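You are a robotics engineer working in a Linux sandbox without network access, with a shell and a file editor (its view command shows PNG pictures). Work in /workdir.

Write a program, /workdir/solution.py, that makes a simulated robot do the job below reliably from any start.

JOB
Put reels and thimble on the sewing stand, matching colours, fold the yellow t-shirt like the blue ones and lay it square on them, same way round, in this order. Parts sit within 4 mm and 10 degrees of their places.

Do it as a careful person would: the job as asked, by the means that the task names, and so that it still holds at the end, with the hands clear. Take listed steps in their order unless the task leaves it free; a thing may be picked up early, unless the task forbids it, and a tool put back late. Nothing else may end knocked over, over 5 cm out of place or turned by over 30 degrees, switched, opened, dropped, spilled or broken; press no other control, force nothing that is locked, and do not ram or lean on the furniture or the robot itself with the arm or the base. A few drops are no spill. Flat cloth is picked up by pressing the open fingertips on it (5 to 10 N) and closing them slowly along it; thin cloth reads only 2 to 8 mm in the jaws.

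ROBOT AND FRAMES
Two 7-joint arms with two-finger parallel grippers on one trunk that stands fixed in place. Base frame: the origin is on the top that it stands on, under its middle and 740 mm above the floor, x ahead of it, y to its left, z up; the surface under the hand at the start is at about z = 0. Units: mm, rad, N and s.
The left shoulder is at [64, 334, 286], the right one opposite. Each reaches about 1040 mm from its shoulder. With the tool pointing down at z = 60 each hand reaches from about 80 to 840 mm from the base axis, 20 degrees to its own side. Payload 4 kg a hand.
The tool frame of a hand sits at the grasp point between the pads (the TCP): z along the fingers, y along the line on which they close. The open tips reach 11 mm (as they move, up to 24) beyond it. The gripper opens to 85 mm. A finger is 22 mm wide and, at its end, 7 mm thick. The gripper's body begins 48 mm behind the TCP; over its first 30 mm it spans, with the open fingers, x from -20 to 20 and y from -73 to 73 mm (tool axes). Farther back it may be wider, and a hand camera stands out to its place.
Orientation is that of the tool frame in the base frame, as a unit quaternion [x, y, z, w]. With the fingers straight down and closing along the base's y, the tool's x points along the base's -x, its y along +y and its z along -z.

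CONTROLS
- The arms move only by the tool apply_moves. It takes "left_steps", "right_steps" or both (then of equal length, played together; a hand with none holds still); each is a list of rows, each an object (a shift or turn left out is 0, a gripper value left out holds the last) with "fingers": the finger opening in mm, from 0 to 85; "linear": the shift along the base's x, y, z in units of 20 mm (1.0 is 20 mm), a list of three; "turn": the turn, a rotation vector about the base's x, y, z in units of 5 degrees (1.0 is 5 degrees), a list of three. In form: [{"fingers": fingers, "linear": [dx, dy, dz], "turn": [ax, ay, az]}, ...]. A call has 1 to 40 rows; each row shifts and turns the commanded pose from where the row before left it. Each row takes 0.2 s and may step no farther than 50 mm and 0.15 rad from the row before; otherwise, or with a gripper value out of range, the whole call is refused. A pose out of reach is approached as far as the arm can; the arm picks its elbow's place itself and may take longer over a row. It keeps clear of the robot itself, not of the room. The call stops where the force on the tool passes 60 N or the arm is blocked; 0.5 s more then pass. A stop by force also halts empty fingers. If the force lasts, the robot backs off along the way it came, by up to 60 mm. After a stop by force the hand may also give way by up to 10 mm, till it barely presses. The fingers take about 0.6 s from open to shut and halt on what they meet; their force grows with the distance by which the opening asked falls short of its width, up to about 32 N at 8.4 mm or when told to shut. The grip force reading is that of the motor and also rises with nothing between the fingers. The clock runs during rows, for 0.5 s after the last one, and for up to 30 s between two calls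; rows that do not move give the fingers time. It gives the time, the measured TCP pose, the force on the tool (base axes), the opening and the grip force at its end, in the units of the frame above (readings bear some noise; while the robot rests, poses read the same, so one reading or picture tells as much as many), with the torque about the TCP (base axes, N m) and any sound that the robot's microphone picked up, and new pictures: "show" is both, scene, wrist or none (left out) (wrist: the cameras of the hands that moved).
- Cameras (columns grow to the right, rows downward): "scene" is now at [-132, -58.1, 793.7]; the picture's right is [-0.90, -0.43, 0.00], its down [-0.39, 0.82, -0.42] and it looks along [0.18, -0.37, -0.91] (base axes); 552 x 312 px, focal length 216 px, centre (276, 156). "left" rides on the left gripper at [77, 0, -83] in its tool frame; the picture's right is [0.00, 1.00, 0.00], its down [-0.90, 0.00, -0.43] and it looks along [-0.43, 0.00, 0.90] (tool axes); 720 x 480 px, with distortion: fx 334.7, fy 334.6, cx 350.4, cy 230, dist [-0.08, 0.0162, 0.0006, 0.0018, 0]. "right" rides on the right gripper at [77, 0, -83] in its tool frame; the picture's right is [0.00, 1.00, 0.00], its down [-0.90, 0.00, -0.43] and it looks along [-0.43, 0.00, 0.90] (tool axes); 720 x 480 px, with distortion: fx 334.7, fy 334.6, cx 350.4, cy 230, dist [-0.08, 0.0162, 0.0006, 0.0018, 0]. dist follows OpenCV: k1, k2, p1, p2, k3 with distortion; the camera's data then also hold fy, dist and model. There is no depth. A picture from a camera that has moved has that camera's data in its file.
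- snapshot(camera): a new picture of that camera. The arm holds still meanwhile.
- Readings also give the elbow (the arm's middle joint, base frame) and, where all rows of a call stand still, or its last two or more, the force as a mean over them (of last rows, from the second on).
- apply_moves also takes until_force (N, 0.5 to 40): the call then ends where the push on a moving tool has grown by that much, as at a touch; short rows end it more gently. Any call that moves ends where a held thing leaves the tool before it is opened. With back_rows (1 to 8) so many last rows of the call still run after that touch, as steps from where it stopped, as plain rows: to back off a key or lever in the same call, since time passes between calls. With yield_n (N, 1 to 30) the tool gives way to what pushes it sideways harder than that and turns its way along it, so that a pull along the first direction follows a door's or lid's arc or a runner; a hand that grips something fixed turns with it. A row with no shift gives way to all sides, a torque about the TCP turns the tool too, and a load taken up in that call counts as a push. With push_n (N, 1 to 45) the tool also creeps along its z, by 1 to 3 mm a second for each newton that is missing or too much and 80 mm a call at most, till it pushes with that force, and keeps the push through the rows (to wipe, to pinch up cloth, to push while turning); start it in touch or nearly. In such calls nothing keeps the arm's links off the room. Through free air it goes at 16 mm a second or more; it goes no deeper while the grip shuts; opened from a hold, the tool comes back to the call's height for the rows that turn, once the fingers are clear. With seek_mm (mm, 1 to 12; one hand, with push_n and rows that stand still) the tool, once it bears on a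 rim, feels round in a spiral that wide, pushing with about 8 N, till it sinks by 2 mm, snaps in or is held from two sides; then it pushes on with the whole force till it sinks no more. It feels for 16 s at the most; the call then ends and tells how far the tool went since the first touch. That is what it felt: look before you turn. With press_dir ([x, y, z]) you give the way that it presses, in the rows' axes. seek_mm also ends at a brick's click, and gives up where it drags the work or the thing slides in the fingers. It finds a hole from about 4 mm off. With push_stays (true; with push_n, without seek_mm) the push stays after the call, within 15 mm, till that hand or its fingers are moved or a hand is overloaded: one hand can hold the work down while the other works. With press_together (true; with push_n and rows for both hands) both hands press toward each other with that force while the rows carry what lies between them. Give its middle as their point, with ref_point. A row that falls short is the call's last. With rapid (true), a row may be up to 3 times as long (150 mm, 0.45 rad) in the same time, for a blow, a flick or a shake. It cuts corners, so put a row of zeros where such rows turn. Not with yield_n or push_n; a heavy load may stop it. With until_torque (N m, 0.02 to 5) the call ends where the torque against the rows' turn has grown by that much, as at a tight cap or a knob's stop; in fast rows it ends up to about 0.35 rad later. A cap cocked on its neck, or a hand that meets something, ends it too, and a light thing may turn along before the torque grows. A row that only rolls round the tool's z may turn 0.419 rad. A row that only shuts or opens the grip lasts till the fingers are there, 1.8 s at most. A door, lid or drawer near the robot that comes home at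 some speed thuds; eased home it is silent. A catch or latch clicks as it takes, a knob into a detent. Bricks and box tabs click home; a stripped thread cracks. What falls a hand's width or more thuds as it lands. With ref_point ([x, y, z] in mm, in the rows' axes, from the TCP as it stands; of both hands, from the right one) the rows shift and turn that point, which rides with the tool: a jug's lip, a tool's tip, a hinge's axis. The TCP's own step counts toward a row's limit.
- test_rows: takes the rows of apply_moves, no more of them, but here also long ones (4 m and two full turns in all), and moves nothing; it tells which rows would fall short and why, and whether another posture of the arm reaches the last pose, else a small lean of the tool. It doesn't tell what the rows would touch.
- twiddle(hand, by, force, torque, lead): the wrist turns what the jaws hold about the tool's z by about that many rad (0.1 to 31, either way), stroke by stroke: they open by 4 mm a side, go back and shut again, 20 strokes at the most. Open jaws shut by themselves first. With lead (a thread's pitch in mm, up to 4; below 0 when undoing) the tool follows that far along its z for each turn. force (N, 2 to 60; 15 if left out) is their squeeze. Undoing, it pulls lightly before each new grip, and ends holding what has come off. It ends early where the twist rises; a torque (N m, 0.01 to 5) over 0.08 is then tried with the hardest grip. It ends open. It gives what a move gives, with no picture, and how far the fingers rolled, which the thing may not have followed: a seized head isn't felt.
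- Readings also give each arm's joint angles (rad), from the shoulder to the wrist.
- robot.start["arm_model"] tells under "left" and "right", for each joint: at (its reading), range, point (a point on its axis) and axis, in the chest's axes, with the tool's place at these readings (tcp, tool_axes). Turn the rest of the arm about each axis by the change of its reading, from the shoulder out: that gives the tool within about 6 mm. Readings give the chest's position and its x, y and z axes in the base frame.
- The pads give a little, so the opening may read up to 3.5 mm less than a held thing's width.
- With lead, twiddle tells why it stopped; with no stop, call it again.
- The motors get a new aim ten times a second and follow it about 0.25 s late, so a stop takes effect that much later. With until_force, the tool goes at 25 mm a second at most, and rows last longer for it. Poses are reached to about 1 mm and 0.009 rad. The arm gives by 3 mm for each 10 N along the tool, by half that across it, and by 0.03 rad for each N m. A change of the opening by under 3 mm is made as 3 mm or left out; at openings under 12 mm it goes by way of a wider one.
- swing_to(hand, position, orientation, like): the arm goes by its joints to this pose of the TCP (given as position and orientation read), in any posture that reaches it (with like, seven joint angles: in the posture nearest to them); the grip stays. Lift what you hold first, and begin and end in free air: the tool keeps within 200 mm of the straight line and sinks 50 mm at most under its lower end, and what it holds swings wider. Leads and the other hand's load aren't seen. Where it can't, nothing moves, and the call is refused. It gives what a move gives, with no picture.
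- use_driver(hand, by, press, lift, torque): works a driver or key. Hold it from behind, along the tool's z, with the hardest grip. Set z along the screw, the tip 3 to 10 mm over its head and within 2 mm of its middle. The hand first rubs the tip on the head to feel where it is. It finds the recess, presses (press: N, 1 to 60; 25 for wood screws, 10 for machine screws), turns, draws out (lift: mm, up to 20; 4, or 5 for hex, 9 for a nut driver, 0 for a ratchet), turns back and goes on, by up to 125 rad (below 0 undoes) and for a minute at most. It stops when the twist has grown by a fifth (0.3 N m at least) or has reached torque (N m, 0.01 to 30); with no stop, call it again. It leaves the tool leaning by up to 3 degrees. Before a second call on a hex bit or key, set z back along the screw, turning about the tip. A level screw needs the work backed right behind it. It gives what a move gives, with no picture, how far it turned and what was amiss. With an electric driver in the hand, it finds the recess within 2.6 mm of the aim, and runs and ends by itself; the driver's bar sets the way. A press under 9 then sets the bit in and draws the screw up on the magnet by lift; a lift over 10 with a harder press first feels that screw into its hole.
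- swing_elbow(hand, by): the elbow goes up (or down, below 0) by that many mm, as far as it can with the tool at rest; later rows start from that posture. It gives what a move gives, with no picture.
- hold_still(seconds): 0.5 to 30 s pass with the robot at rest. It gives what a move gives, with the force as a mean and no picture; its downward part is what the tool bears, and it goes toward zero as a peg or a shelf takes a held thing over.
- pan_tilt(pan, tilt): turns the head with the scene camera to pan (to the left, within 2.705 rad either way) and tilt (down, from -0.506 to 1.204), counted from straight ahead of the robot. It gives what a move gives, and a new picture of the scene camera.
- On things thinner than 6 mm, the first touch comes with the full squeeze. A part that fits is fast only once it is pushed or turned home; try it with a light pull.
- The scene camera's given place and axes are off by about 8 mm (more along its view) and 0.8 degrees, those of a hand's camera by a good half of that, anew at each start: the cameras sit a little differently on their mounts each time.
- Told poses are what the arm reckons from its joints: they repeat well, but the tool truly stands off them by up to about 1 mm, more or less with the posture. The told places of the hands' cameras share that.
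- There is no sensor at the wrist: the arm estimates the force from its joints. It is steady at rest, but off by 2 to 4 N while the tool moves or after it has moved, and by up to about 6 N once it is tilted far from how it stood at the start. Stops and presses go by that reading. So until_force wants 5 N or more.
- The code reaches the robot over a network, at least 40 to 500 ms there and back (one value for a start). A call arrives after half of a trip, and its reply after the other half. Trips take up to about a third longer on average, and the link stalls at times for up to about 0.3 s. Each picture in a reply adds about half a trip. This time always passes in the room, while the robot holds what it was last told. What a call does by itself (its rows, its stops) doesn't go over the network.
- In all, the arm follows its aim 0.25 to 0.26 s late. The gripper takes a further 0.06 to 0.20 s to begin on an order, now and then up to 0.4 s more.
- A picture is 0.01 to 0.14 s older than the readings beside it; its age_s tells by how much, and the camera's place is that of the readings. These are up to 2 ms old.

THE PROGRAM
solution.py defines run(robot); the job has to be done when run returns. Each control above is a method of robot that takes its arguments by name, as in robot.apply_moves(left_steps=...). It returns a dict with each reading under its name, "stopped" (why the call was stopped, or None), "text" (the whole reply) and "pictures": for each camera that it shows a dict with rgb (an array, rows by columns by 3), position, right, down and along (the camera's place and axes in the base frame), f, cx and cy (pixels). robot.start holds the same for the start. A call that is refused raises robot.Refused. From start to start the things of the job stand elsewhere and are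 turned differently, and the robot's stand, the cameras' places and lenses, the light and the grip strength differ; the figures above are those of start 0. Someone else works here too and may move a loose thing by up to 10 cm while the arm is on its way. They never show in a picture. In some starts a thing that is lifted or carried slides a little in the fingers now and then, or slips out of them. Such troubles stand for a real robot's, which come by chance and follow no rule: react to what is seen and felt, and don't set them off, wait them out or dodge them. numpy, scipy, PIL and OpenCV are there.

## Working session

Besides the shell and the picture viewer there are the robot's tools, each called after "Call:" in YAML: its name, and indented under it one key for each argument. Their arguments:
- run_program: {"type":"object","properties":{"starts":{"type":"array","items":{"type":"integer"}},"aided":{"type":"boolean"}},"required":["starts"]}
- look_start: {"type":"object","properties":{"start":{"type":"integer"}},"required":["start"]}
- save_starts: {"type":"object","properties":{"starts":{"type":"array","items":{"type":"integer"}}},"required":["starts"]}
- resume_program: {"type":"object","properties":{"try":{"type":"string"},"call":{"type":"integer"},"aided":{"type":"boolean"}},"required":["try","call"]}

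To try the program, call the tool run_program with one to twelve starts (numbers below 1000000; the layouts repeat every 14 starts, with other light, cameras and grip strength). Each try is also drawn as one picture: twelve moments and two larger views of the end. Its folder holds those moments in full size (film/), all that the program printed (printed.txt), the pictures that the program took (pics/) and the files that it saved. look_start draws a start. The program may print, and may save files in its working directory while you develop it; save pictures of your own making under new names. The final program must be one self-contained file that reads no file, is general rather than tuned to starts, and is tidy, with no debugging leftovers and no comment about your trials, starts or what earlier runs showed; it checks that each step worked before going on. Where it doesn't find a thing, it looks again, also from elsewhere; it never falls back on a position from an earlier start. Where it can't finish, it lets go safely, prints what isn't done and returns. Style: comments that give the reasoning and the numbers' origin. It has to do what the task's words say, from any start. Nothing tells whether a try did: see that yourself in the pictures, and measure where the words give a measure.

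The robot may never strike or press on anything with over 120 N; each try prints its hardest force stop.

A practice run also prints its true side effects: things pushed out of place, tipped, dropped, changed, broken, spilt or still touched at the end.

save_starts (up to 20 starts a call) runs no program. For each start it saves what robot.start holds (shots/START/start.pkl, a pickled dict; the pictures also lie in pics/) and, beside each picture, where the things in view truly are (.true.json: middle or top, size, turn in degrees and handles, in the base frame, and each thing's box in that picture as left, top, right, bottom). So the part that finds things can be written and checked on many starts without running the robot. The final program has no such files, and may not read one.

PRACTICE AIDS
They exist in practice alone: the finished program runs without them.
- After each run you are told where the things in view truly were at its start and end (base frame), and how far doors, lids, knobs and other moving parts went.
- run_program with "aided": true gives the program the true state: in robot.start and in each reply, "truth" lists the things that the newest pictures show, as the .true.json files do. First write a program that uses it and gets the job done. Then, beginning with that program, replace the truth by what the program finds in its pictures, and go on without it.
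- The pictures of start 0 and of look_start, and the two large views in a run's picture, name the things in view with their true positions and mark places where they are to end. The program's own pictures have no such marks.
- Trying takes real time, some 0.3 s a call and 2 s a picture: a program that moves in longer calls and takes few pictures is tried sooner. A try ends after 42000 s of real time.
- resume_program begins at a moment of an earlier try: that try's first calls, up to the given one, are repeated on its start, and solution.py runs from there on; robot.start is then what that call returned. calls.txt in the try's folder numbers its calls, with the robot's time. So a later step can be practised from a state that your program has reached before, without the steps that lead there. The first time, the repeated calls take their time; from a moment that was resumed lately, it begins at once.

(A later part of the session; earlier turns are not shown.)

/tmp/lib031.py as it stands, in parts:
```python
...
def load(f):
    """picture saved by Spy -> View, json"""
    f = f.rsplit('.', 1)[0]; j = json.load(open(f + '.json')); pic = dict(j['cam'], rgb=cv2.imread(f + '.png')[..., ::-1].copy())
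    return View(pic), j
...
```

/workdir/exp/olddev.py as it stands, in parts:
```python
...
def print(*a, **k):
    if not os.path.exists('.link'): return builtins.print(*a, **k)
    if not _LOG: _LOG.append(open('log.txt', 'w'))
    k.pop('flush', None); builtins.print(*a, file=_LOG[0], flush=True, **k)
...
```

Call:
run_program:
  starts: [2,10,11,12,13,14,19,21,22,24,25,18]
  aided: true

```text
start 2: the program ran to its end; ended at 294 s after 131 calls; force stops 0; side effects: none; picture: runs/037_start2/film.png
truly, at the start (base frame, mm): sewing stand middle [153.0, -624.0, 31.0], turned 89.0 degrees; green thread reel middle [256.0, -412.0, 19.0], turned -67.0 degrees; blue thread reel middle [310.0, -438.0, 19.0], turned -79.0 degrees; red thread reel middle [265.0, -666.0, 19.0], turned 176.0 degrees; white thread reel middle [407.0, -468.0, 19.0], turned -24.0 degrees; brass thimble middle [314.0, -604.0, 12.0], turned 59.0 degrees; yellow t-shirt middle [270.0, -225.0, 33.0], its own corners (two of the hem, then the upper outer ends) [[281.0, -291.0, 2.0], [293.0, -260.0, 1.0], [236.0, -159.0, 1.0], [314.0, -296.0, 1.0]], the middle of its top edge [246.0, -276.0, 30.0], 21% lying open; leaflet middle [-61.0, -624.0, 133.0], turned 98.0 degrees; folded blue t-shirt middle [282.0, 69.0, 31.0], turned 105.0 degrees; folded blue t-shirt middle [279.0, 71.0, 10.0], turned 102.0 degrees
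truly, at the end (base frame, mm): sewing stand middle [155.0, -625.0, 31.0], turned 90.0 degrees; green thread reel middle [125.0, -595.0, 35.0], turned -111.0 degrees; blue thread reel middle [124.0, -655.0, 35.0], turned -157.0 degrees; red thread reel middle [186.0, -656.0, 35.0], turned 180.0 degrees; white thread reel middle [186.0, -595.0, 35.0], turned -92.0 degrees; brass thimble middle [155.0, -626.0, 56.0], turned 42.0 degrees; yellow t-shirt middle [270.0, -225.0, 33.0], its own corners (two of the hem, then the upper outer ends) [[281.0, -291.0, 2.0], [293.0, -260.0, 1.0], [236.0, -159.0, 1.0], [314.0, -296.0, 1.0]], the middle of its top edge [246.0, -276.0, 30.0], 21% lying open; leaflet middle [-61.0, -624.0, 133.0], turned 98.0 degrees; folded blue t-shirt middle [282.0, 69.0, 31.0], turned 105.0 degrees; folded blue t-shirt middle [279.0, 71.0, 10.0], turned 102.0 degrees
294 347 thimble>leaflet white>front blue>side | re+ gr+ bl!rt is not where it was; bl+ wh!rt is not where it was; wh+ th!rt is not where it was; th+ []

start 10: the program ran to its end; ended at 947 s after 352 calls; force stops 0; side effects: none; picture: runs/037_start10/film.png
truly, at the start (base frame, mm): sewing stand middle [0.0, -161.0, 31.0], turned -16.0 degrees; green thread reel middle [281.0, -194.0, 19.0], turned -172.0 degrees; blue thread reel middle [221.0, -69.0, 19.0], turned -158.0 degrees; red thread reel middle [326.0, -99.0, 19.0], turned 149.0 degrees; white thread reel middle [200.0, -220.0, 19.0], turned 93.0 degrees; yellow t-shirt middle [201.0, 144.0, 33.0], its own corners (two of the hem, then the upper outer ends) [[221.0, 81.0, 2.0], [228.0, 114.0, 1.0], [157.0, 205.0, 1.0], [254.0, 81.0, 1.0]], the middle of its top edge [184.0, 90.0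, 30.0], 21% lying open
truly, at the end (base frame, mm): sewing stand middle [0.0, -161.0, 31.0], turned -16.0 degrees; green thread reel middle [37.0, -140.0, 35.0], turned 144.0 degrees; blue thread reel middle [-21.0, -123.0, 35.0], turned 180.0 degrees; red thread reel middle [-38.0, -182.0, 35.0], turned 59.0 degrees; white thread reel middle [186.0, -420.0, 19.0], turned -137.0 degrees; brass thimble middle [0.0, -160.0, 56.0], turned -112.0 degrees; yellow t-shirt middle [201.0, 144.0, 33.0], its own corners (two of the hem, then the upper outer ends) [[221.0, 81.0, 2.0], [228.0, 114.0, 1.0], [157.0, 205.0, 1.0], [254.0, 81.0, 1.0]], the middle of its top edge [184.0, 90.0, 30.0], 21% lying open; leaflet middle [-229.0, -164.0, 133.0], turned 94.0 degrees
946 922 thimble>front white>side green>stand | re+ gr!rt is not where it was; gr!ot get where it should; gr+ bl+ wh!rt is not where it was; wh! way for the left hand; wh! way for the left hand; wh! way for the left hand; wh! way for the left hand; wh! way for the left hand; wh! way for the left hand; wh! way for the left hand; wh! way for the left hand; th!rt is not where it was; th+ ['white']

start 11: the program ran to its end; ended at 576 s after 221 calls; force stops 0; side effects: none; picture: runs/037_start11/film.png
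truly, at the start (base frame, mm): sewing stand middle [48.0, -580.0, 31.0], turned 123.0 degrees; green thread reel middle [203.0, -631.0, 19.0], turned 12.0 degrees; blue thread reel middle [342.0, -648.0, 19.0], turned -122.0 degrees; red thread reel middle [292.0, -544.0, 19.0], turned 81.0 degrees; white thread reel middle [325.0, -398.0, 19.0], turned 80.0 degrees; brass thimble middle [268.0, -712.0, 12.0], turned -122.0 degrees; yellow t-shirt middle [142.0, -153.0, 33.0], its own corners (two of the hem, then the upper outer ends) [[130.0, -218.0, 2.0], [151.0, -193.0, 1.0], [133.0, -79.0, 1.0], [158.0, -234.0, 1.0]], the middle of its top edge [102.0, -192.0, 31.0], 20% lying open; leaflet middle [-221.0, -606.0, 133.0], turned 89.0 degrees; folded blue t-shirt middle [200.0, 92.0, 31.0], turned 95.0 degrees
truly, at the end (base frame, mm): sewing stand middle [48.0, -578.0, 31.0], turned 123.0 degrees; green thread reel middle [6.0, -569.0, 35.0], turned -35.0 degrees; blue thread reel middle [39.0, -620.0, 35.0], turned -156.0 degrees; red thread reel middle [90.0, -587.0, 35.0], turned 68.0 degrees; white thread reel middle [57.0, -536.0, 35.0], turned -89.0 degrees; brass thimble middle [48.0, -578.0, 56.0], turned 133.0 degrees; yellow t-shirt middle [142.0, -153.0, 33.0], its own corners (two of the hem, then the upper outer ends) [[130.0, -218.0, 2.0], [151.0, -193.0, 1.0], [133.0, -79.0, 1.0], [158.0, -234.0, 1.0]], the middle of its top edge [102.0, -192.0, 31.0], 20% lying open; leaflet middle [-221.0, -606.0, 133.0], turned 89.0 degrees; folded blue t-shirt middle [200.0, 92.0, 31.0], turned 95.0 degrees; folded blue t-shirt middle [198.0, 98.0, 10.0], turned 92.0 degrees
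576 631 thimble>front (setup stopped in row 4 (right hand): the held thing left the tool; the commanded pose is now the measured one) white>stand green>leaflet | re!s now the measured one; re~ re!rt is not where it was; re!its picture is cut off; re+ gr!rt is not where it was; gr+ bl+ wh!rt is not where it was; wh+ th!rt is not where it was; th~ th+ []

start 12: the program ran to its end; ended at 445 s after 180 calls; force stops 0; side effects: none; picture: runs/037_start12/film.png
truly, at the start (base frame, mm): sewing stand middle [170.0, -626.0, 31.0], turned 168.0 degrees; green thread reel middle [381.0, -561.0, 19.0], turned 84.0 degrees; blue thread reel middle [402.0, -806.0, 19.0], turned 110.0 degrees; red thread reel middle [430.0, -678.0, 19.0], turned 91.0 degrees; white thread reel middle [322.0, -534.0, 19.0], turned -66.0 degrees; brass thimble middle [426.0, -447.0, 12.0], turned -107.0 degrees; yellow t-shirt middle [256.0, -331.0, 33.0], its own corners (two of the hem, then the upper outer ends) [[281.0, -392.0, 2.0], [285.0, -359.0, 1.0], [208.0, -274.0, 1.0], [314.0, -390.0, 1.0]], the middle of its top edge [244.0, -386.0, 31.0], 21% lying open; leaflet middle [-32.0, -609.0, 133.0], turned 87.0 degrees; folded blue t-shirt middle [222.0, 43.0, 31.0], turned 123.0 degrees; folded blue t-shirt middle [219.0, 54.0, 10.0], turned 121.0 degrees
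truly, at the end (base frame, mm): sewing stand middle [170.0, -626.0, 31.0], turned 168.0 degrees; green thread reel middle [134.0, -648.0, 35.0], turned 1.0 degrees; blue thread reel middle [193.0, -661.0, 35.0], turned 90.0 degrees; red thread reel middle [205.0, -603.0, 35.0], turned 90.0 degrees; white thread reel middle [147.0, -589.0, 35.0], turned -56.0 degrees; brass thimble middle [170.0, -626.0, 56.0], turned -148.0 degrees; yellow t-shirt middle [256.0, -331.0, 33.0], its own corners (two of the hem, then the upper outer ends) [[281.0, -392.0, 2.0], [285.0, -359.0, 1.0], [208.0, -274.0, 1.0], [314.0, -390.0, 1.0]], the middle of its top edge [243.0, -386.0, 30.0], 21% lying open; leaflet middle [-32.0, -609.0, 133.0], turned 87.0 degrees; folded blue t-shirt middle [222.0, 43.0, 31.0], turned 123.0 degrees; folded blue t-shirt middle [219.0, 54.0, 10.0], turned 121.0 degrees
444 521 thimble>leaflet white>reel green>foot | re+ gr!rt is not where it was; gr!s now the measured one; gr~ gr+ bl+ wh!rt is not where it was; wh+ th!rt is not where it was; th+ []

start 13: the program ran to its end; ended at 320 s after 135 calls; force stops 0; side effects: none; picture: runs/037_start13/film.png
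truly, at the start (base frame, mm): sewing stand middle [124.0, -625.0, 31.0], turned 120.0 degrees; green thread reel middle [440.0, -459.0, 19.0], turned -105.0 degrees; blue thread reel middle [497.0, -673.0, 19.0], turned -74.0 degrees; red thread reel middle [270.0, -578.0, 19.0], turned -141.0 degrees; white thread reel middle [355.0, -400.0, 19.0], turned 82.0 degrees; brass thimble middle [453.0, -632.0, 12.0], turned -95.0 degrees; yellow t-shirt middle [230.0, -243.0, 33.0], its own corners (two of the hem, then the upper outer ends) [[204.0, -304.0, 2.0], [231.0, -284.0, 1.0], [237.0, -169.0, 1.0], [229.0, -326.0, 1.0]], the middle of its top edge [182.0, -273.0, 31.0], 21% lying open; folded blue t-shirt middle [316.0, -3.0, 31.0], turned 76.0 degrees; folded blue t-shirt middle [320.0, 6.0, 10.0], turned 73.0 degrees
truly, at the end (base frame, mm): sewing stand middle [125.0, -625.0, 31.0], turned 120.0 degrees; green thread reel middle [82.0, -615.0, 35.0], turned -127.0 degrees; blue thread reel middle [114.0, -667.0, 35.0], turned -113.0 degrees; red thread reel middle [166.0, -637.0, 35.0], turned 16.0 degrees; white thread reel middle [137.0, -584.0, 35.0], turned -135.0 degrees; brass thimble middle [125.0, -625.0, 56.0], turned -120.0 degrees; yellow t-shirt middle [230.0, -243.0, 33.0], its own corners (two of the hem, then the upper outer ends) [[204.0, -304.0, 2.0], [231.0, -284.0, 1.0], [237.0, -169.0, 1.0], [229.0, -326.0, 1.0]], the middle of its top edge [182.0, -273.0, 31.0], 21% lying open; leaflet middle [-95.0, -652.0, 133.0], turned 89.0 degrees; folded blue t-shirt middle [316.0, -3.0, 31.0], turned 76.0 degrees; folded blue t-shirt middle [320.0, 6.0, 10.0], turned 73.0 degrees
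320 382 thimble>front (setup the thimble part is not where it was) white>stand red>foot | re!rt is not where it was; re+ gr+ bl+ wh!rt is not where it was; wh+ th!rt is not where it was; th+ []

start 14: the program ran to its end; ended at 815 s after 271 calls; force stops 0; side effects: none; picture: runs/037_start14/film.png
truly, at the start (base frame, mm): sewing stand middle [76.0, -673.0, 31.0], turned 161.0 degrees; green thread reel middle [327.0, -704.0, 19.0], turned -4.0 degrees; blue thread reel middle [381.0, -575.0, 19.0], turned -59.0 degrees; red thread reel middle [173.0, -440.0, 19.0], turned -121.0 degrees; white thread reel middle [402.0, -435.0, 19.0], turned -100.0 degrees; yellow t-shirt middle [205.0, -246.0, 33.0], its own corners (two of the hem, then the upper outer ends) [[183.0, -308.0, 2.0], [208.0, -286.0, 1.0], [206.0, -171.0, 1.0], [209.0, -329.0, 1.0]], the middle of its top edge [159.0, -279.0, 30.0], 21% lying open; leaflet middle [-140.0, -614.0, 133.0], turned 87.0 degrees; folded blue t-shirt middle [307.0, 64.0, 31.0], turned 69.0 degrees; folded blue t-shirt middle [312.0, 68.0, 10.0], turned 66.0 degrees
truly, at the end (base frame, mm): sewing stand middle [78.0, -673.0, 31.0], turned 161.0 degrees; green thread reel middle [39.0, -691.0, 35.0], turned -50.0 degrees; blue thread reel middle [97.0, -712.0, 35.0], turned -104.0 degrees; red thread reel middle [110.0, -393.0, 19.0], turned -112.0 degrees; white thread reel middle [59.0, -635.0, 35.0], turned -153.0 degrees; brass thimble middle [78.0, -673.0, 56.0], turned -41.0 degrees; yellow t-shirt middle [205.0, -246.0, 33.0], its own corners (two of the hem, then the upper outer ends) [[183.0, -308.0, 2.0], [208.0, -286.0, 1.0], [206.0, -171.0, 1.0], [209.0, -329.0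, 1.0]], the middle of its top edge [159.0, -279.0, 30.0], 21% lying open; leaflet middle [-140.0, -614.0, 133.0], turned 87.0 degrees; folded blue t-shirt middle [307.0, 64.0, 31.0], turned 69.0 degrees; folded blue t-shirt middle [312.0, 68.0, 10.0], turned 66.0 degrees
815 927 thimble>reel white>leaflet red>shirt (setup the red part is not where it was) | re!rt is not where it was; re!way for the right hand; re!way for the right hand; re!way for the right hand; re!way for the right hand; re!way for the right hand; re!way for the right hand; re!way for the right hand; re!way for the right hand; gr+ bl+ wh!way for the right hand; wh!way for the right hand; wh!part is not to be seen; wh+ th!rt is not where it was; th+ ['red']

start 19: the program ran to its end; ended at 9 s after 4 calls; force stops 0; side effects: none; picture: runs/037_start19/film.png
truly, at the start (base frame, mm): sewing stand middle [53.0, -158.0, 31.0], turned -50.0 degrees; green thread reel middle [209.0, -147.0, 19.0], turned -60.0 degrees; blue thread reel middle [330.0, -48.0, 19.0], turned 27.0 degrees; red thread reel middle [212.0, -241.0, 19.0], turned -175.0 degrees; white thread reel middle [293.0, -303.0, 19.0], turned 9.0 degrees; brass thimble middle [144.0, -7.0, 12.0], turned 124.0 degrees; yellow t-shirt middle [219.0, 161.0, 33.0], its own corners (two of the hem, then the upper outer ends) [[214.0, 95.0, 2.0], [233.0, 122.0, 1.0], [202.0, 234.0, 1.0], [245.0, 82.0, 1.0]], the middle of its top edge [183.0, 117.0, 30.0], 21% lying open
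truly, at the end (base frame, mm): sewing stand middle [53.0, -158.0, 31.0], turned -50.0 degrees; green thread reel middle [209.0, -147.0, 19.0], turned -60.0 degrees; blue thread reel middle [330.0, -48.0, 19.0], turned 27.0 degrees; red thread reel middle [212.0, -241.0, 19.0], turned -175.0 degrees; white thread reel middle [293.0, -303.0, 19.0], turned 9.0 degrees; yellow t-shirt middle [219.0, 161.0, 33.0], its own corners (two of the hem, then the upper outer ends) [[214.0, 95.0, 2.0], [233.0, 122.0, 1.0], [202.0, 234.0, 1.0], [245.0, 82.0, 1.0]], the middle of its top edge [183.0, 117.0, 30.0], 21% lying open
9 8 c(x, y, 420), leaning(yaw, lean), 85) for h, y in zip(HANDS, ys)},
                           show="wrist")
  File "solution.py", line 433, in move
    reply = self.play(self.rows(ways, step), **options)
  File "solution.py", line 404, in play
    self.raise_elbow(hand)
    ~~~~~~~~~~~~~~~~^^^^^^
  File "solution.py", line 425, in raise_elbow
    raise Trouble(f"the {hand} elbow went up on the far side of its shoulder")
<run_path>.Trouble: the right elbow went up on the far side of its shoulder

start 21: the program ran to its end; ended at 564 s after 193 calls; force stops 0; side effects: none; picture: runs/037_start21/film.png
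truly, at the start (base frame, mm): sewing stand middle [204.0, 707.0, 31.0], turned 178.0 degrees; green thread reel middle [201.0, 473.0, 19.0], turned -126.0 degrees; blue thread reel middle [68.0, 632.0, 19.0], turned -85.0 degrees; red thread reel middle [151.0, 578.0, 19.0], turned -63.0 degrees; white thread reel middle [90.0, 708.0, 19.0], turned -43.0 degrees; brass thimble middle [-30.0, 475.0, 12.0], turned 154.0 degrees; yellow t-shirt middle [145.0, 168.0, 33.0], its own corners (two of the hem, then the upper outer ends) [[158.0, 233.0, 2.0], [136.0, 208.0, 1.0], [154.0, 93.0, 1.0], [129.0, 249.0, 1.0]], the middle of its top edge [185.0, 207.0, 30.0], 21% lying open; folded blue t-shirt middle [242.0, -75.0, 31.0], turned -76.0 degrees; folded blue t-shirt middle [244.0, -77.0, 10.0], turned -79.0 degrees
truly, at the end (base frame, mm): sewing stand middle [204.0, 707.0, 31.0], turned 178.0 degrees; green thread reel middle [172.0, 677.0, 35.0], turned -103.0 degrees; blue thread reel middle [232.0, 676.0, 35.0], turned -85.0 degrees; red thread reel middle [235.0, 737.0, 35.0], turned -46.0 degrees; white thread reel middle [174.0, 738.0, 35.0], turned -68.0 degrees; brass thimble middle [204.0, 707.0, 56.0], turned 27.0 degrees; yellow t-shirt middle [145.0, 168.0, 33.0], its own corners (two of the hem, then the upper outer ends) [[158.0, 233.0, 2.0], [136.0, 208.0, 1.0], [154.0, 93.0, 1.0], [129.0, 249.0, 1.0]], the middle of its top edge [185.0, 207.0, 30.0], 21% lying open; leaflet middle [467.0, 591.0, 133.0], turned -96.0 degrees
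564 626 thimble>front (setup the thimble part is not where it was) white>foot red>reel | re!rt is not where it was; re+ gr+ bl+ wh!rt is not where it was; wh+ th!rt is not where it was; th! way for the left hand; th!its picture is cut off; th!ot get where it should; th! way for the left hand; th! way for the left hand; th+ []

start 22: the program ran to its end; ended at 314 s after 128 calls; force stops 0; side effects: none; picture: runs/037_start22/film.png
truly, at the start (base frame, mm): sewing stand middle [44.0, -689.0, 31.0], turned 105.0 degrees; green thread reel middle [279.0, -743.0, 19.0], turned -140.0 degrees; blue thread reel middle [247.0, -568.0, 19.0], turned 169.0 degrees; red thread reel middle [344.0, -604.0, 19.0], turned 172.0 degrees; white thread reel middle [298.0, -666.0, 19.0], turned -40.0 degrees; brass thimble middle [391.0, -542.0, 12.0], turned -123.0 degrees; yellow t-shirt middle [231.0, -303.0, 33.0], its own corners (two of the hem, then the upper outer ends) [[247.0, -367.0, 2.0], [256.0, -335.0, 1.0], [191.0, -239.0, 1.0], [280.0, -370.0, 1.0]], the middle of its top edge [211.0, -355.0, 30.0], 21% lying open; leaflet middle [-184.0, -598.0, 133.0], turned 88.0 degrees; folded blue t-shirt middle [221.0, 66.0, 31.0], turned 76.0 degrees; folded blue t-shirt middle [225.0, 75.0, 10.0], turned 73.0 degrees
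truly, at the end (base frame, mm): sewing stand middle [44.0, -690.0, 31.0], turned 104.0 degrees; green thread reel middle [7.0, -669.0, 35.0], turned -158.0 degrees; blue thread reel middle [22.0, -727.0, 35.0], turned 123.0 degrees; red thread reel middle [81.0, -712.0, 35.0], turned 126.0 degrees; white thread reel middle [66.0, -653.0, 35.0], turned -85.0 degrees; brass thimble middle [45.0, -690.0, 56.0], turned 60.0 degrees; yellow t-shirt middle [231.0, -303.0, 33.0], its own corners (two of the hem, then the upper outer ends) [[247.0, -367.0, 2.0], [256.0, -335.0, 1.0], [191.0, -239.0, 1.0], [280.0, -370.0, 1.0]], the middle of its top edge [211.0, -355.0, 30.0], 21% lying open; leaflet middle [-184.0, -598.0, 133.0], turned 88.0 degrees; folded blue t-shirt middle [221.0, 66.0, 31.0], turned 76.0 degrees; folded blue t-shirt middle [225.0, 75.0, 10.0], turned 73.0 degrees
314 382 thimble>reel white>stand red>front | re!rt is not where it was; re+ gr+ bl+ wh!rt is not where it was; wh+ th!rt is not where it was; th+ []

start 24: the program ran to its end; ended at 569 s after 204 calls; force stops 0; side effects: none; picture: runs/037_start24/film.png
truly, at the start (base frame, mm): sewing stand middle [0.0, -161.0, 31.0], turned -16.0 degrees; green thread reel middle [281.0, -194.0, 19.0], turned -172.0 degrees; blue thread reel middle [221.0, -69.0, 19.0], turned -158.0 degrees; red thread reel middle [326.0, -99.0, 19.0], turned 149.0 degrees; white thread reel middle [200.0, -220.0, 19.0], turned 93.0 degrees; yellow t-shirt middle [201.0, 144.0, 33.0], its own corners (two of the hem, then the upper outer ends) [[221.0, 81.0, 2.0], [228.0, 114.0, 1.0], [157.0, 205.0, 1.0], [254.0, 81.0, 1.0]], the middle of its top edge [184.0, 90.0, 30.0], 21%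 lying open
truly, at the end (base frame, mm): sewing stand middle [0.0, -154.0, 31.0], turned -20.0 degrees; green thread reel middle [40.0, -136.0, 35.0], turned 157.0 degrees; blue thread reel middle [-19.0, -114.0, 35.0], turned 172.0 degrees; red thread reel middle [-38.0, -172.0, 35.0], turned 21.0 degrees; white thread reel middle [18.0, -194.0, 35.0], turned 22.0 degrees; brass thimble middle [0.0, -154.0, 56.0], turned -135.0 degrees; yellow t-shirt middle [201.0, 144.0, 33.0], its own corners (two of the hem, then the upper outer ends) [[221.0, 81.0, 2.0], [228.0, 114.0, 1.0], [157.0, 205.0, 1.0], [254.0, 81.0, 1.0]], the middle of its top edge [184.0, 90.0, 30.0], 21% lying open; leaflet middle [-229.0, -164.0, 133.0], turned 94.0 degrees
568 575 thimble>side white>shirt blue>foot | re+ gr!nd is not where it was; re+ gr+ bl!rt is not where it was; bl+ wh!rt is not where it was; wh+ th!rt is not where it was; th+ []

start 25: the program ran to its end; ended at 805 s after 306 calls; force stops 0; side effects: none; picture: runs/037_start25/film.png
truly, at the start (base frame, mm): sewing stand middle [48.0, -580.0, 31.0], turned 123.0 degrees; green thread reel middle [203.0, -631.0, 19.0], turned 12.0 degrees; blue thread reel middle [342.0, -648.0, 19.0], turned -122.0 degrees; red thread reel middle [292.0, -544.0, 19.0], turned 81.0 degrees; white thread reel middle [325.0, -398.0, 19.0], turned 80.0 degrees; brass thimble middle [268.0, -712.0, 12.0], turned -122.0 degrees; yellow t-shirt middle [142.0, -153.0, 33.0], its own corners (two of the hem, then the upper outer ends) [[130.0, -218.0, 2.0], [151.0, -193.0, 1.0], [133.0, -79.0, 1.0], [158.0, -234.0, 1.0]], the middle of its top edge [102.0, -192.0, 31.0], 20% lying open; leaflet middle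 [-221.0, -606.0, 133.0], turned 89.0 degrees
truly, at the end (base frame, mm): sewing stand middle [49.0, -580.0, 31.0], turned 124.0 degrees; green thread reel middle [7.0, -572.0, 35.0], turned -32.0 degrees; blue thread reel middle [41.0, -622.0, 35.0], turned 180.0 degrees; red thread reel middle [91.0, -588.0, 35.0], turned 36.0 degrees; white thread reel middle [58.0, -539.0, 35.0], turned 23.0 degrees; brass thimble middle [49.0, -581.0, 56.0], turned 0.0 degrees; yellow t-shirt middle [142.0, -153.0, 33.0], its own corners (two of the hem, then the upper outer ends) [[130.0, -218.0, 2.0], [151.0, -193.0, 1.0], [133.0, -79.0, 1.0], [158.0, -234.0, 1.0]], the middle of its top edge [102.0, -192.0, 31.0], 20% lying open; leaflet middle [-221.0, -606.0, 133.0], turned 89.0 degrees; folded blue t-shirt middle [200.0, 92.0, 31.0], turned 95.0 degrees; folded blue t-shirt middle [198.0, 98.0, 10.0], turned 92.0 degrees
805 845 thimble>reel white>side blue>shirt | re+ gr+ bl!rt is not where it was; bl+ wh!rt is not where it was; wh+ th!rt is not where it was; th!s now the measured one; th~ th!its picture is cut off; th!its picture is cut off; th!rt is not where it was; th~ th~ th+ []

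start 18: the program ran to its end; ended at 1057 s after 330 calls; force stops 0; side effects: sew thimble on the floor; picture: runs/037_start18/film.png
truly, at the start (base frame, mm): sewing stand middle [262.0, -586.0, 31.0], turned 39.0 degrees; green thread reel middle [428.0, -780.0, 19.0], turned -75.0 degrees; blue thread reel middle [462.0, -573.0, 19.0], turned -153.0 degrees; red thread reel middle [416.0, -446.0, 19.0], turned -2.0 degrees; white thread reel middle [402.0, -691.0, 19.0], turned 153.0 degrees; brass thimble middle [469.0, -623.0, 12.0], turned -167.0 degrees; yellow t-shirt middle [242.0, -334.0, 33.0], its own corners (two of the hem, then the upper outer ends) [[264.0, -397.0, 2.0], [270.0, -364.0, 1.0], [197.0, -275.0, 1.0], [297.0, -397.0, 1.0]], the middle of its top edge [227.0, -388.0, 30.0], 21% lying open; leaflet middle [-39.0, -626.0, 133.0], turned 82.0 degrees; folded blue t-shirt middle [256.0, -22.0, 31.0], turned 75.0 degrees; folded blue t-shirt middle [260.0, -13.0, 10.0], turned 73.0 degrees
truly, at the end (base frame, mm): sewing stand middle [262.0, -586.0, 31.0], turned 39.0 degrees; green thread reel middle [268.0, -543.0, 35.0], turned 134.0 degrees; blue thread reel middle [219.0, -581.0, 35.0], turned -157.0 degrees; red thread reel middle [257.0, -629.0, 35.0], turned -44.0 degrees; white thread reel middle [305.0, -590.0, 35.0], turned -114.0 degrees; brass thimble middle [869.0, -869.0, -730.0], turned 11.0 degrees; yellow t-shirt middle [242.0, -334.0, 33.0], its own corners (two of the hem, then the upper outer ends) [[264.0, -397.0, 2.0], [270.0, -364.0, 1.0], [197.0, -275.0, 1.0], [297.0, -397.0, 1.0]], the middle of its top edge [227.0, -388.0, 30.0], 21% lying open; leaflet middle [-39.0, -626.0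, 133.0], turned 82.0 degrees
1057 1163 thimble>side (setup stopped in row 8 (right hand): the held thing left the tool; the commanded pose is now the measured one) white>stand (setup the white part is not where it was) green>foot (setup stopped in row 5 (right hand): the held thing left the tool; the commanded pose is now the measured one) | re+ gr!rt is not where it was; gr~ gr+ bl+ wh!rt is not where it was; wh! way for the left hand; wh!part is not to be seen; wh~ wh+ th!rt is not where it was; th!part is not to be seen; th!part is not to be seen; th!part is not to be seen; th!its picture is cut off; th!part is not to be seen; th!part is not to be seen; th!part is not to be seen; th!part is not to be seen; ['thimble']
```

```bash
cd /workdir; f(){ grep -A$3 -m1 "$2" runs/037_start$1/log.txt | grep -v " pic " | sed -E 's/ F\[[^]]*\]//g; s/ t[0-9]+ \+[0-9.]+ r[0-9]+//' | cut -c1-190; echo; }; f 14 "FETCH red 2" 32; f 10 "FETCH white 2" 36; f 21 "FETCH thimble 2" 30; grep -n "elbow went" runs/0[23]*/log.txt | cut -c1-100 | head; python3 - <<'E'
import json,glob
f=sorted(glob.glob('/workdir/runs/037_start21/v*.json'))
print([json.load(open(x))['truth'].get('brass thimble',{}).get('centre') for x in f[::12]])
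E
```

```text
   FETCH red 2
#59 look_from 6 r:[242,-513,160] w85.1 q[-1.0,0.4,-0.3,2.0,0.1,1.1,-0.1]  
#60 look_from 13 r:[231,-307,148] w85.1 q[1.1,0.4,0.6,2.3,0.2,1.0,-2.6]  
#61 let_go 2 r:[231,-307,148] w85.1 q[1.1,0.4,0.6,2.3,0.2,1.0,-2.6]  
#62 let_go 1 r:[231,-308,150] w85.1 q[1.1,0.4,0.6,2.3,0.2,1.0,-2.6]  
   TROUBLE there is no free way for the right hand
#63 look_from 15 r:[78,-679,172] w85.1 q[-0.7,0.3,0.9,2.1,-0.0,0.7,-0.9]  
   FETCH red 3
#64 raise_elbow:swing_elbow 0 r:[77,-679,171] w85.1 q[-0.9,0.2,0.6,2.1,0.1,0.7,-1.0]  ['right hand out of reach, approached as far as the arm can: row 1']
#65 look_from 18 r:[232,-162,149] w85.1 q[1.0,0.5,-0.1,2.0,0.3,1.3,-2.9]  
#66 look_from 12 r:[324,-329,162] w85.1 q[-0.6,0.4,-0.7,2.0,0.2,1.1,-0.7]  
#67 raise_elbow:swing_elbow 0 r:[324,-329,162] w85.1 q[-0.1,0.3,-0.0,2.0,-0.0,1.1,-0.3]  ['right hand out of reach, approached as far as the arm can: row 1']
#68 look_from 14 r:[17,-499,151] w85.1 q[-2.6,0.6,-0.7,2.1,0.1,1.2,2.5]  
#69 raise_elbow:swing_elbow 0 r:[18,-499,152] w85.1 q[-2.3,0.5,-0.4,2.1,-0.0,1.2,2.7]  ['right hand out of reach, approached as far as the arm can: row 1']
#70 look_from 12 r:[145,-639,179] w85.1 q[-1.5,0.4,-0.2,1.9,0.0,1.1,0.6]  
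#71 look_from 11 r:[215,-604,176] w85.1 q[-0.8,0.4,0.1,1.9,0.1,1.2,-1.0]  
#72 look_from 11 r:[246,-432,149] w85.1 q[-0.2,0.5,0.4,2.0,-0.1,1.3,-2.7]  
#73 let_go 2 r:[246,-433,149] w85.1 q[-0.2,0.5,0.4,2.0,-0.1,1.3,-2.7]  
#74 let_go 1 r:[246,-433,150] w85.1 q[-0.2,0.5,0.4,2.0,-0.1,1.3,-2.7]  
   TROUBLE there is no free way for the right hand
#75 look_from 14 r:[78,-678,172] w85.1 q[-1.1,0.2,0.3,2.1,0.2,0.7,-1.1]  
   FETCH red 4
#76 look_from 13 r:[306,-484,172] w85.1 q[-0.7,0.3,-0.2,2.0,0.1,1.0,-0.3]  
#77 look_from 12 r:[288,-294,148] w85.1 q[1.0,0.5,0.5,2.1,0.2,1.1,-2.6]  

   FETCH white 2
#118 look_from 10 r:[126,-104,166] w85.1 q[1.0,0.4,-0.1,2.0,-0.1,1.2,1.5]  
#119 look_from 10 r:[180,-120,166] w85.1 q[1.1,0.4,0.2,2.0,-0.1,1.2,0.5]  
#120 look_from 10 r:[228,-153,162] w85.1 q[1.2,0.5,0.6,2.0,-0.2,1.3,-0.5]  
#121 look_from 9 r:[267,-193,157] w85.1 q[1.3,0.7,0.9,1.9,-0.3,1.4,-1.3]  
#122 raise_elbow:swing_elbow 0 r:[267,-193,157] w85.1 q[0.9,0.5,0.3,1.9,-0.0,1.3,-1.7]  ['right hand out of reach, approached as far as the arm can: row 1']
#123 look_from 9 r:[306,-232,151] w85.1 q[0.9,0.7,0.7,1.8,-0.1,1.4,-2.5]  
#124 raise_elbow:swing_elbow 0 r:[306,-232,151] w85.1 q[0.7,0.6,0.2,1.8,0.0,1.4,-2.7]  ['right hand out of reach, approached as far as the arm can: row 1']
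#125 look_from 10 r:[288,-328,164] w85.1 q[0.2,0.4,0.0,2.0,0.2,1.2,-1.5]  
#126 make_way 9 r:[508,-374,381] w85.1 q[-0.2,0.3,-0.1,1.2,0.1,1.6,-0.0]  
#127 look_from 18 l:[199,-415,72] w50.8 q[1.3,1.3,0.1,0.4,-0.3,1.3,-2.4]  
#128 pick 1 l:[199,-416,72] w50.8 q[1.3,1.3,0.1,0.4,-0.3,1.3,-2.4]  
#129 pick 9 l:[199,-416,27] w50.8 q[1.3,1.3,0.1,0.5,-0.3,1.2,-2.4]  
#130 pick 1 l:[199,-416,28] w25.9 q[1.3,1.3,0.1,0.5,-0.3,1.2,-2.4]  
#131 pick 3 l:[199,-416,112] w25.9 q[1.3,1.2,0.1,0.4,-0.3,1.4,-2.4]  
#132 set_down 3 l:[200,-416,49] w25.9 q[1.3,1.3,0.1,0.5,-0.3,1.3,-2.4]  
#133 set_down 6 l:[199,-415,28] w25.9 q[1.3,1.3,0.1,0.5,-0.3,1.2,-2.4]  
#134 let_go 2 l:[199,-415,28] w50.0 q[1.3,1.3,0.1,0.5,-0.3,1.2,-2.4]  
#135 let_go 5 l:[199,-415,139] w50.0 q[1.3,1.3,0.1,0.2,-0.3,1.5,-2.5]  
   TROUBLE there is no free way for the left hand
#136 make_way 16 l:[491,196,382] w50.0 q[0.3,0.3,-0.0,1.2,0.0,1.6,0.0]  
#137 look_from 11 r:[395,-185,380] w85.1 q[-0.0,0.3,-0.5,1.4,0.0,1.7,0.8]  
#138 look_from 11 r:[242,-96,299] w85.1 q[0.1,0.3,-0.9,1.7,0.1,1.5,1.7]  
#139 raise_elbow:swing_elbow 0 r:[242,-96,299] w85.1 q[0.2,0.3,-0.7,1.7,0.0,1.5,1.7]  ['right hand out of reach, approached as far as the arm can: row 1']
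#140 look_from 10 r:[70,-92,164] w85.1 q[0.6,0.5,-1.0,2.1,0.2,1.1,2.3]  
   FETCH white 3
#141 raise_elbow:swing_elbow 0 r:[71,-92,164] w85.1 q[1.0,0.3,-0.4,2.1,-0.1,1.0,2.6]  ['right hand out of reach, approached as far as the arm can: row 1']
#142 look_from 10 r:[148,-104,177] w85.1 q[1.1,0.3,-0.0,2.0,-0.1,1.2,1.6]  
#143 look_from 10 r:[225,-117,191] w85.1 q[1.1,0.4,0.3,1.9,-0.1,1.3,0.6]  
#144 look_from 10 r:[272,-162,188] w85.1 q[1.2,0.5,0.6,1.9,-0.1,1.4,-0.3]  
#145 raise_elbow:swing_elbow 0 r:[272,-162,188] w85.1 q[1.1,0.5,0.5,1.8,-0.1,1.4,-0.4]  ['right hand out of reach, approached as far as the arm can: row 1']
#146 look_from 10 r:[288,-238,168] w85.1 q[1.2,0.6,0.9,1.9,-0.1,1.3,-1.3]  
#147 raise_elbow:swing_elbow 0 r:[288,-238,168] w85.1 q[1.0,0.5,0.5,1.9,0.0,1.3,-1.5]  ['right hand out of reach, approached as far as the arm can: row 1']

   FETCH thimble 2
#113 look_from 8 l:[-97,547,162] w84.7 q[-1.9,0.4,0.4,2.0,-0.1,1.1,0.0]  
   TROUBLE there is no free way for the left hand
#114 look_from 8 l:[202,706,171] w84.7 q[-1.1,0.3,0.1,2.1,0.1,0.6,-0.5]  
   FETCH thimble 3
#115 survey 14 l:[460,347,420] w84.7 q[-0.4,0.3,-0.5,1.2,0.1,1.7,-0.1] r:[461,-226,420] w85.1 q[0.7,0.3,0.6,1.2,-0.2,1.7,-0.1]  
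#116 survey 7 l:[461,630,421] w84.7 q[-0.8,0.5,-0.4,0.8,0.2,1.8,0.5] r:[460,58,420] w85.1 q[0.9,0.7,0.5,0.5,-0.4,2.0,-0.6]  
#117 look_from 16 l:[180,390,150] w84.7 q[-1.7,0.5,-0.9,2.3,0.0,1.0,2.4]  
#118 raise_elbow:swing_elbow 0 l:[180,389,150] w84.7 q[-1.2,0.4,-0.2,2.3,-0.2,1.0,2.8]  ['left hand out of reach, approached as far as the arm can: row 1']
#119 look_from 11 l:[248,265,170] w84.7 q[-0.1,0.3,-0.3,2.1,-0.0,1.1,0.9]  
#120 look_from 11 l:[284,157,185] w84.7 q[0.7,0.3,-0.3,2.0,0.3,1.1,-0.6]  
#121 look_from 11 l:[44,188,149] w84.7 q[2.4,0.4,0.1,2.3,0.3,1.1,-2.8]  
#122 look_from 5 l:[-130,283,151] w84.7 q[2.4,0.4,-0.1,2.1,-0.3,1.2,-2.9]  
   TROUBLE the left hand had to lean so far that its picture is cut off
   TROUBLE there is no free way for the left hand
   TROUBLE there is no free way for the left hand
   TROUBLE there is no free way for the left hand
   TROUBLE there is no free way for the left hand
#123 raise_elbow:swing_elbow 0 r:[460,57,421] w85.1 q[0.9,0.7,0.5,0.5,-0.4,2.0,-0.6]  ['right hand out of reach, approached as far as the arm can: row 1']
#124 look_from 15 r:[220,548,93] w85.1 q[1.1,1.2,-0.4,0.9,-0.3,0.3,0.8]  
   FETCH thimble 4

runs/020_start8/log.txt:129:   TROUBLE the right elbow went up on the far side of its shoulder
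runs/021_start50/log.txt:168:   TROUBLE the right elbow went up on the far side of its shoulder
runs/022_start38/log.txt:249:   TROUBLE the right elbow went up on the far side of its shoulder
runs/022_start50/log.txt:210:   TROUBLE the right elbow went up on the far side of its shoulder
runs/023_start1/log.txt:166:   TROUBLE the right elbow went up on the far side of its shoulder
runs/023_start6/log.txt:122:   TROUBLE the right elbow went up on the far side of its shoulder
runs/024_start38/log.txt:282:   TROUBLE the left elbow went up on the far side of its shoulder
runs/025_start64/log.txt:118:   TROUBLE the right elbow went up on the far side of its shoulder
runs/026_start47/log.txt:571:   TROUBLE the right elbow went up on the far side of its shoulder
runs/030_start1046/log.txt:475:   TROUBLE the left elbow went up on the far side of its shoulder
[[-30.0, 475.0, 12.0], [-21.0, 377.0, 12.0], [-21.0, 377.0, 12.0], [-21.0, 377.0, 12.0], [-21.0, 377.0, 12.0], [-21.0, 377.0, 12.0]]
```

```bash
cd /workdir && f(){ grep -A$3 -m1 "$2" runs/037_start$1/log.txt | grep -v " pic " | grep -v "survey\|raise_elbow" | sed -E 's/ F\[[^]]*\]//g; s/ t[0-9]+ \+[0-9.]+ r[0-9]+//' | cut -c1-230; echo; }; f 21 "FETCH thimble 4" 22;  f 21 "FETCH thimble 7" 34; cat runs/037_start19/log.txt | grep -v pic | cut -c1-250; python3 - <<'E'
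import json,glob
print(json.load(open(sorted(glob.glob('/workdir/runs/037_start19/v*.json'))[0]))['st'])
E
```

```text
   FETCH thimble 4
   TROUBLE the right hand did not get where it should
#129 unjam 2 l:[-75,281,268] w84.7 q[2.3,0.3,-0.1,2.0,-0.2,1.6,-2.5]  
#130 unjam:swing_to 0 l:[508,375,380] w84.7 q[-0.1,0.3,0.0,1.2,-0.0,1.6,0.0]  
#131 unjam 2 r:[255,320,252] w85.1 q[1.4,0.6,0.3,1.5,-0.5,0.6,0.2]  
#132 unjam:swing_to 0 r:[508,-374,380] w85.1 q[-0.1,0.3,0.0,1.2,-0.0,1.6,0.0]  
#133 make_way 8 l:[339,683,380] w84.7 q[-0.7,0.3,0.4,1.2,-0.1,1.6,0.1]  
#134 look_from 12 r:[358,106,230] w85.1 q[0.5,0.4,-0.4,1.9,-0.1,0.5,-0.0]  
#135 look_from 11 r:[221,547,92] w85.1 q[1.1,1.3,-0.6,0.9,0.2,0.3,0.4]  
   FETCH thimble 5
   TROUBLE there is no free way for the left hand

   FETCH thimble 7
#152 look_from 16 l:[144,409,151] w84.7 q[-1.3,0.4,-0.1,2.3,-0.1,1.1,2.8]  
#154 make_way 6 r:[490,-196,378] w85.1 q[0.6,0.3,0.5,1.2,-0.1,1.6,0.1]  
#155 look_from 8 l:[296,342,191] w84.7 q[-0.6,0.5,-0.5,1.9,0.0,1.4,2.6]  
#156 look_from 8 l:[249,183,150] w84.7 q[0.2,0.7,-0.8,1.9,0.3,1.4,2.4]  
#158 look_from 11 l:[283,262,163] w84.7 q[0.3,0.5,0.0,2.0,-0.0,1.3,2.1]  
#159 look_from 11 l:[317,338,175] w84.7 q[0.1,0.4,0.4,2.0,-0.2,1.2,1.4]  
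#160 look_from 10 l:[346,405,185] w84.7 q[-0.1,0.2,0.6,2.2,-0.5,1.0,1.1]  
#161 look_from 10 l:[328,456,188] w84.7 q[0.1,0.3,0.9,2.1,-0.4,1.1,-0.1]  
#163 look_from 10 l:[200,470,170] w84.7 q[-0.0,0.4,1.0,2.2,-0.3,1.2,-1.3]  
#165 look_from 10 l:[72,482,154] w84.7 q[-0.6,0.5,0.7,2.2,-0.0,1.1,-2.5]  
#167 look_from 12 l:[-46,629,181] w84.7 q[-1.6,0.4,0.3,1.9,-0.0,1.1,-0.6]  
#168 look_from 11 l:[-114,598,178] w84.7 q[-2.2,0.4,0.0,1.8,-0.1,1.2,1.1]  
#169 look_from 11 l:[-152,430,152] w84.7 q[-2.8,0.6,-0.2,1.9,0.1,1.3,2.7]  
#170 look_from 9 l:[-137,528,161] w84.7 q[-2.5,0.6,0.1,1.8,-0.2,1.3,1.6]  
#171 look_from 9 l:[-124,626,170] w84.7 q[-2.1,0.6,0.3,1.7,-0.3,1.4,0.4]  
#172 look_from 9 l:[-110,615,162] w84.7 q[-1.9,0.6,0.6,1.8,-0.4,1.4,-0.6]  
#174 look_from 9 l:[-95,516,138] w84.7 q[-1.8,0.5,0.8,2.1,-0.4,1.1,-1.5]  

#1 explore:pan_tilt  t2 +2.0 r2  
#2 explore:pan_tilt  t5 +2.6 r2  
#3 explore:pan_tilt  t6 +1.9 r1  
#4 raise_elbow:swing_elbow 0 t9 +2.3 r1 r:[387,-382,331] w85.1 F[0.1,-0.2,0.8] q[1.7,-0.3,1.6,1.8,0.3,1.4,3.0]  ['right hand out of reach, approached as far as the arm can: row 1']
{'left_position': [457.4, 43.6, 372.1], 'left_orientation': [0.0, 1.0, 0.0, 0.0], 'left_ft_force': [0.1, 0.1, 0.0], 'left_ft_torque': [0.0, 0.01, 0.0], 'left_grip_width': 85.1, 'left_grasp_force': 0.1, 'left_joint angles': [0.428, 0.456, -0.349, 1.087, 0.152, 1.621, 2.405], 'left_elbow': [229.1, 259.0, 665.0], 'right_position': [386.7, -382.0, 330.9], 'right_orientation': [0.0, 1.0, -0.001, 0.0], 'right_ft_force': [0.0, 0.1, -0.1], 'right_ft_torque': [-0.01, 0.0, -0.01], 'right_grip_width': 85.1, 'right_grasp_force': 0.0, 'right_joint angles': [1.869, -0.71, 1.211, 1.752, 0.66, 1.66, 2.452], 'right_elbow': [149.0, -585.0, 608.9], 'head pan, tilt': [-1.1, 1.15]}
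```

```bash
cd /workdir; ls; wc -l src/*.py; cat tools/final.sh; cat tools/sub.py
```

```text
__pycache__
exp
old
pics
runs
shots
solution.py
src
start0
tools
   118 src/a_base.py
   402 src/b_motion.py
   235 src/c_camera.py
   293 src/d_find.py
   123 src/e_scene.py
   273 src/f_parts.py
   179 src/g_outline.py
   197 src/h_pair.py
   410 src/i_shirt.py
    26 src/y_run.py
    53 src/z_dev.py
  2309 total
#!/bin/bash
cd /workdir; cat src/[a-y]_*.py | grep -vE "^\s*(log|PEEK)\(" > ${1:-solution.py}; python3 -m py_compile ${1:-solution.py} && echo built; grep -nE "\blog\(|PEEK|PRM|truth" ${1:-solution.py} | grep -v np.log; wc ${1:-solution.py}
def sub(path, old, new):
    path = path if path.startswith(('/', 'tools', 'exp')) else 'src/' + path + '.py'
    s = open(path).read()
    assert s.count(old) == 1, (path, s.count(old), old[:80])
    open(path, 'w').write(s.replace(old, new))
def between(path, first, last, new):
    """replace from `first` up to (not including) `last`; last=None: to the end"""
    path = path if path.startswith(('/', 'tools', 'exp')) else 'src/' + path + '.py'
    s = open(path).read()
    assert s.count(first) == 1, (path, s.count(first), first)
    a = s.index(first); b = len(s) if last is None else s.index(last, a + 1)
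    open(path, 'w').write(s[:a] + new + s[b:])
```

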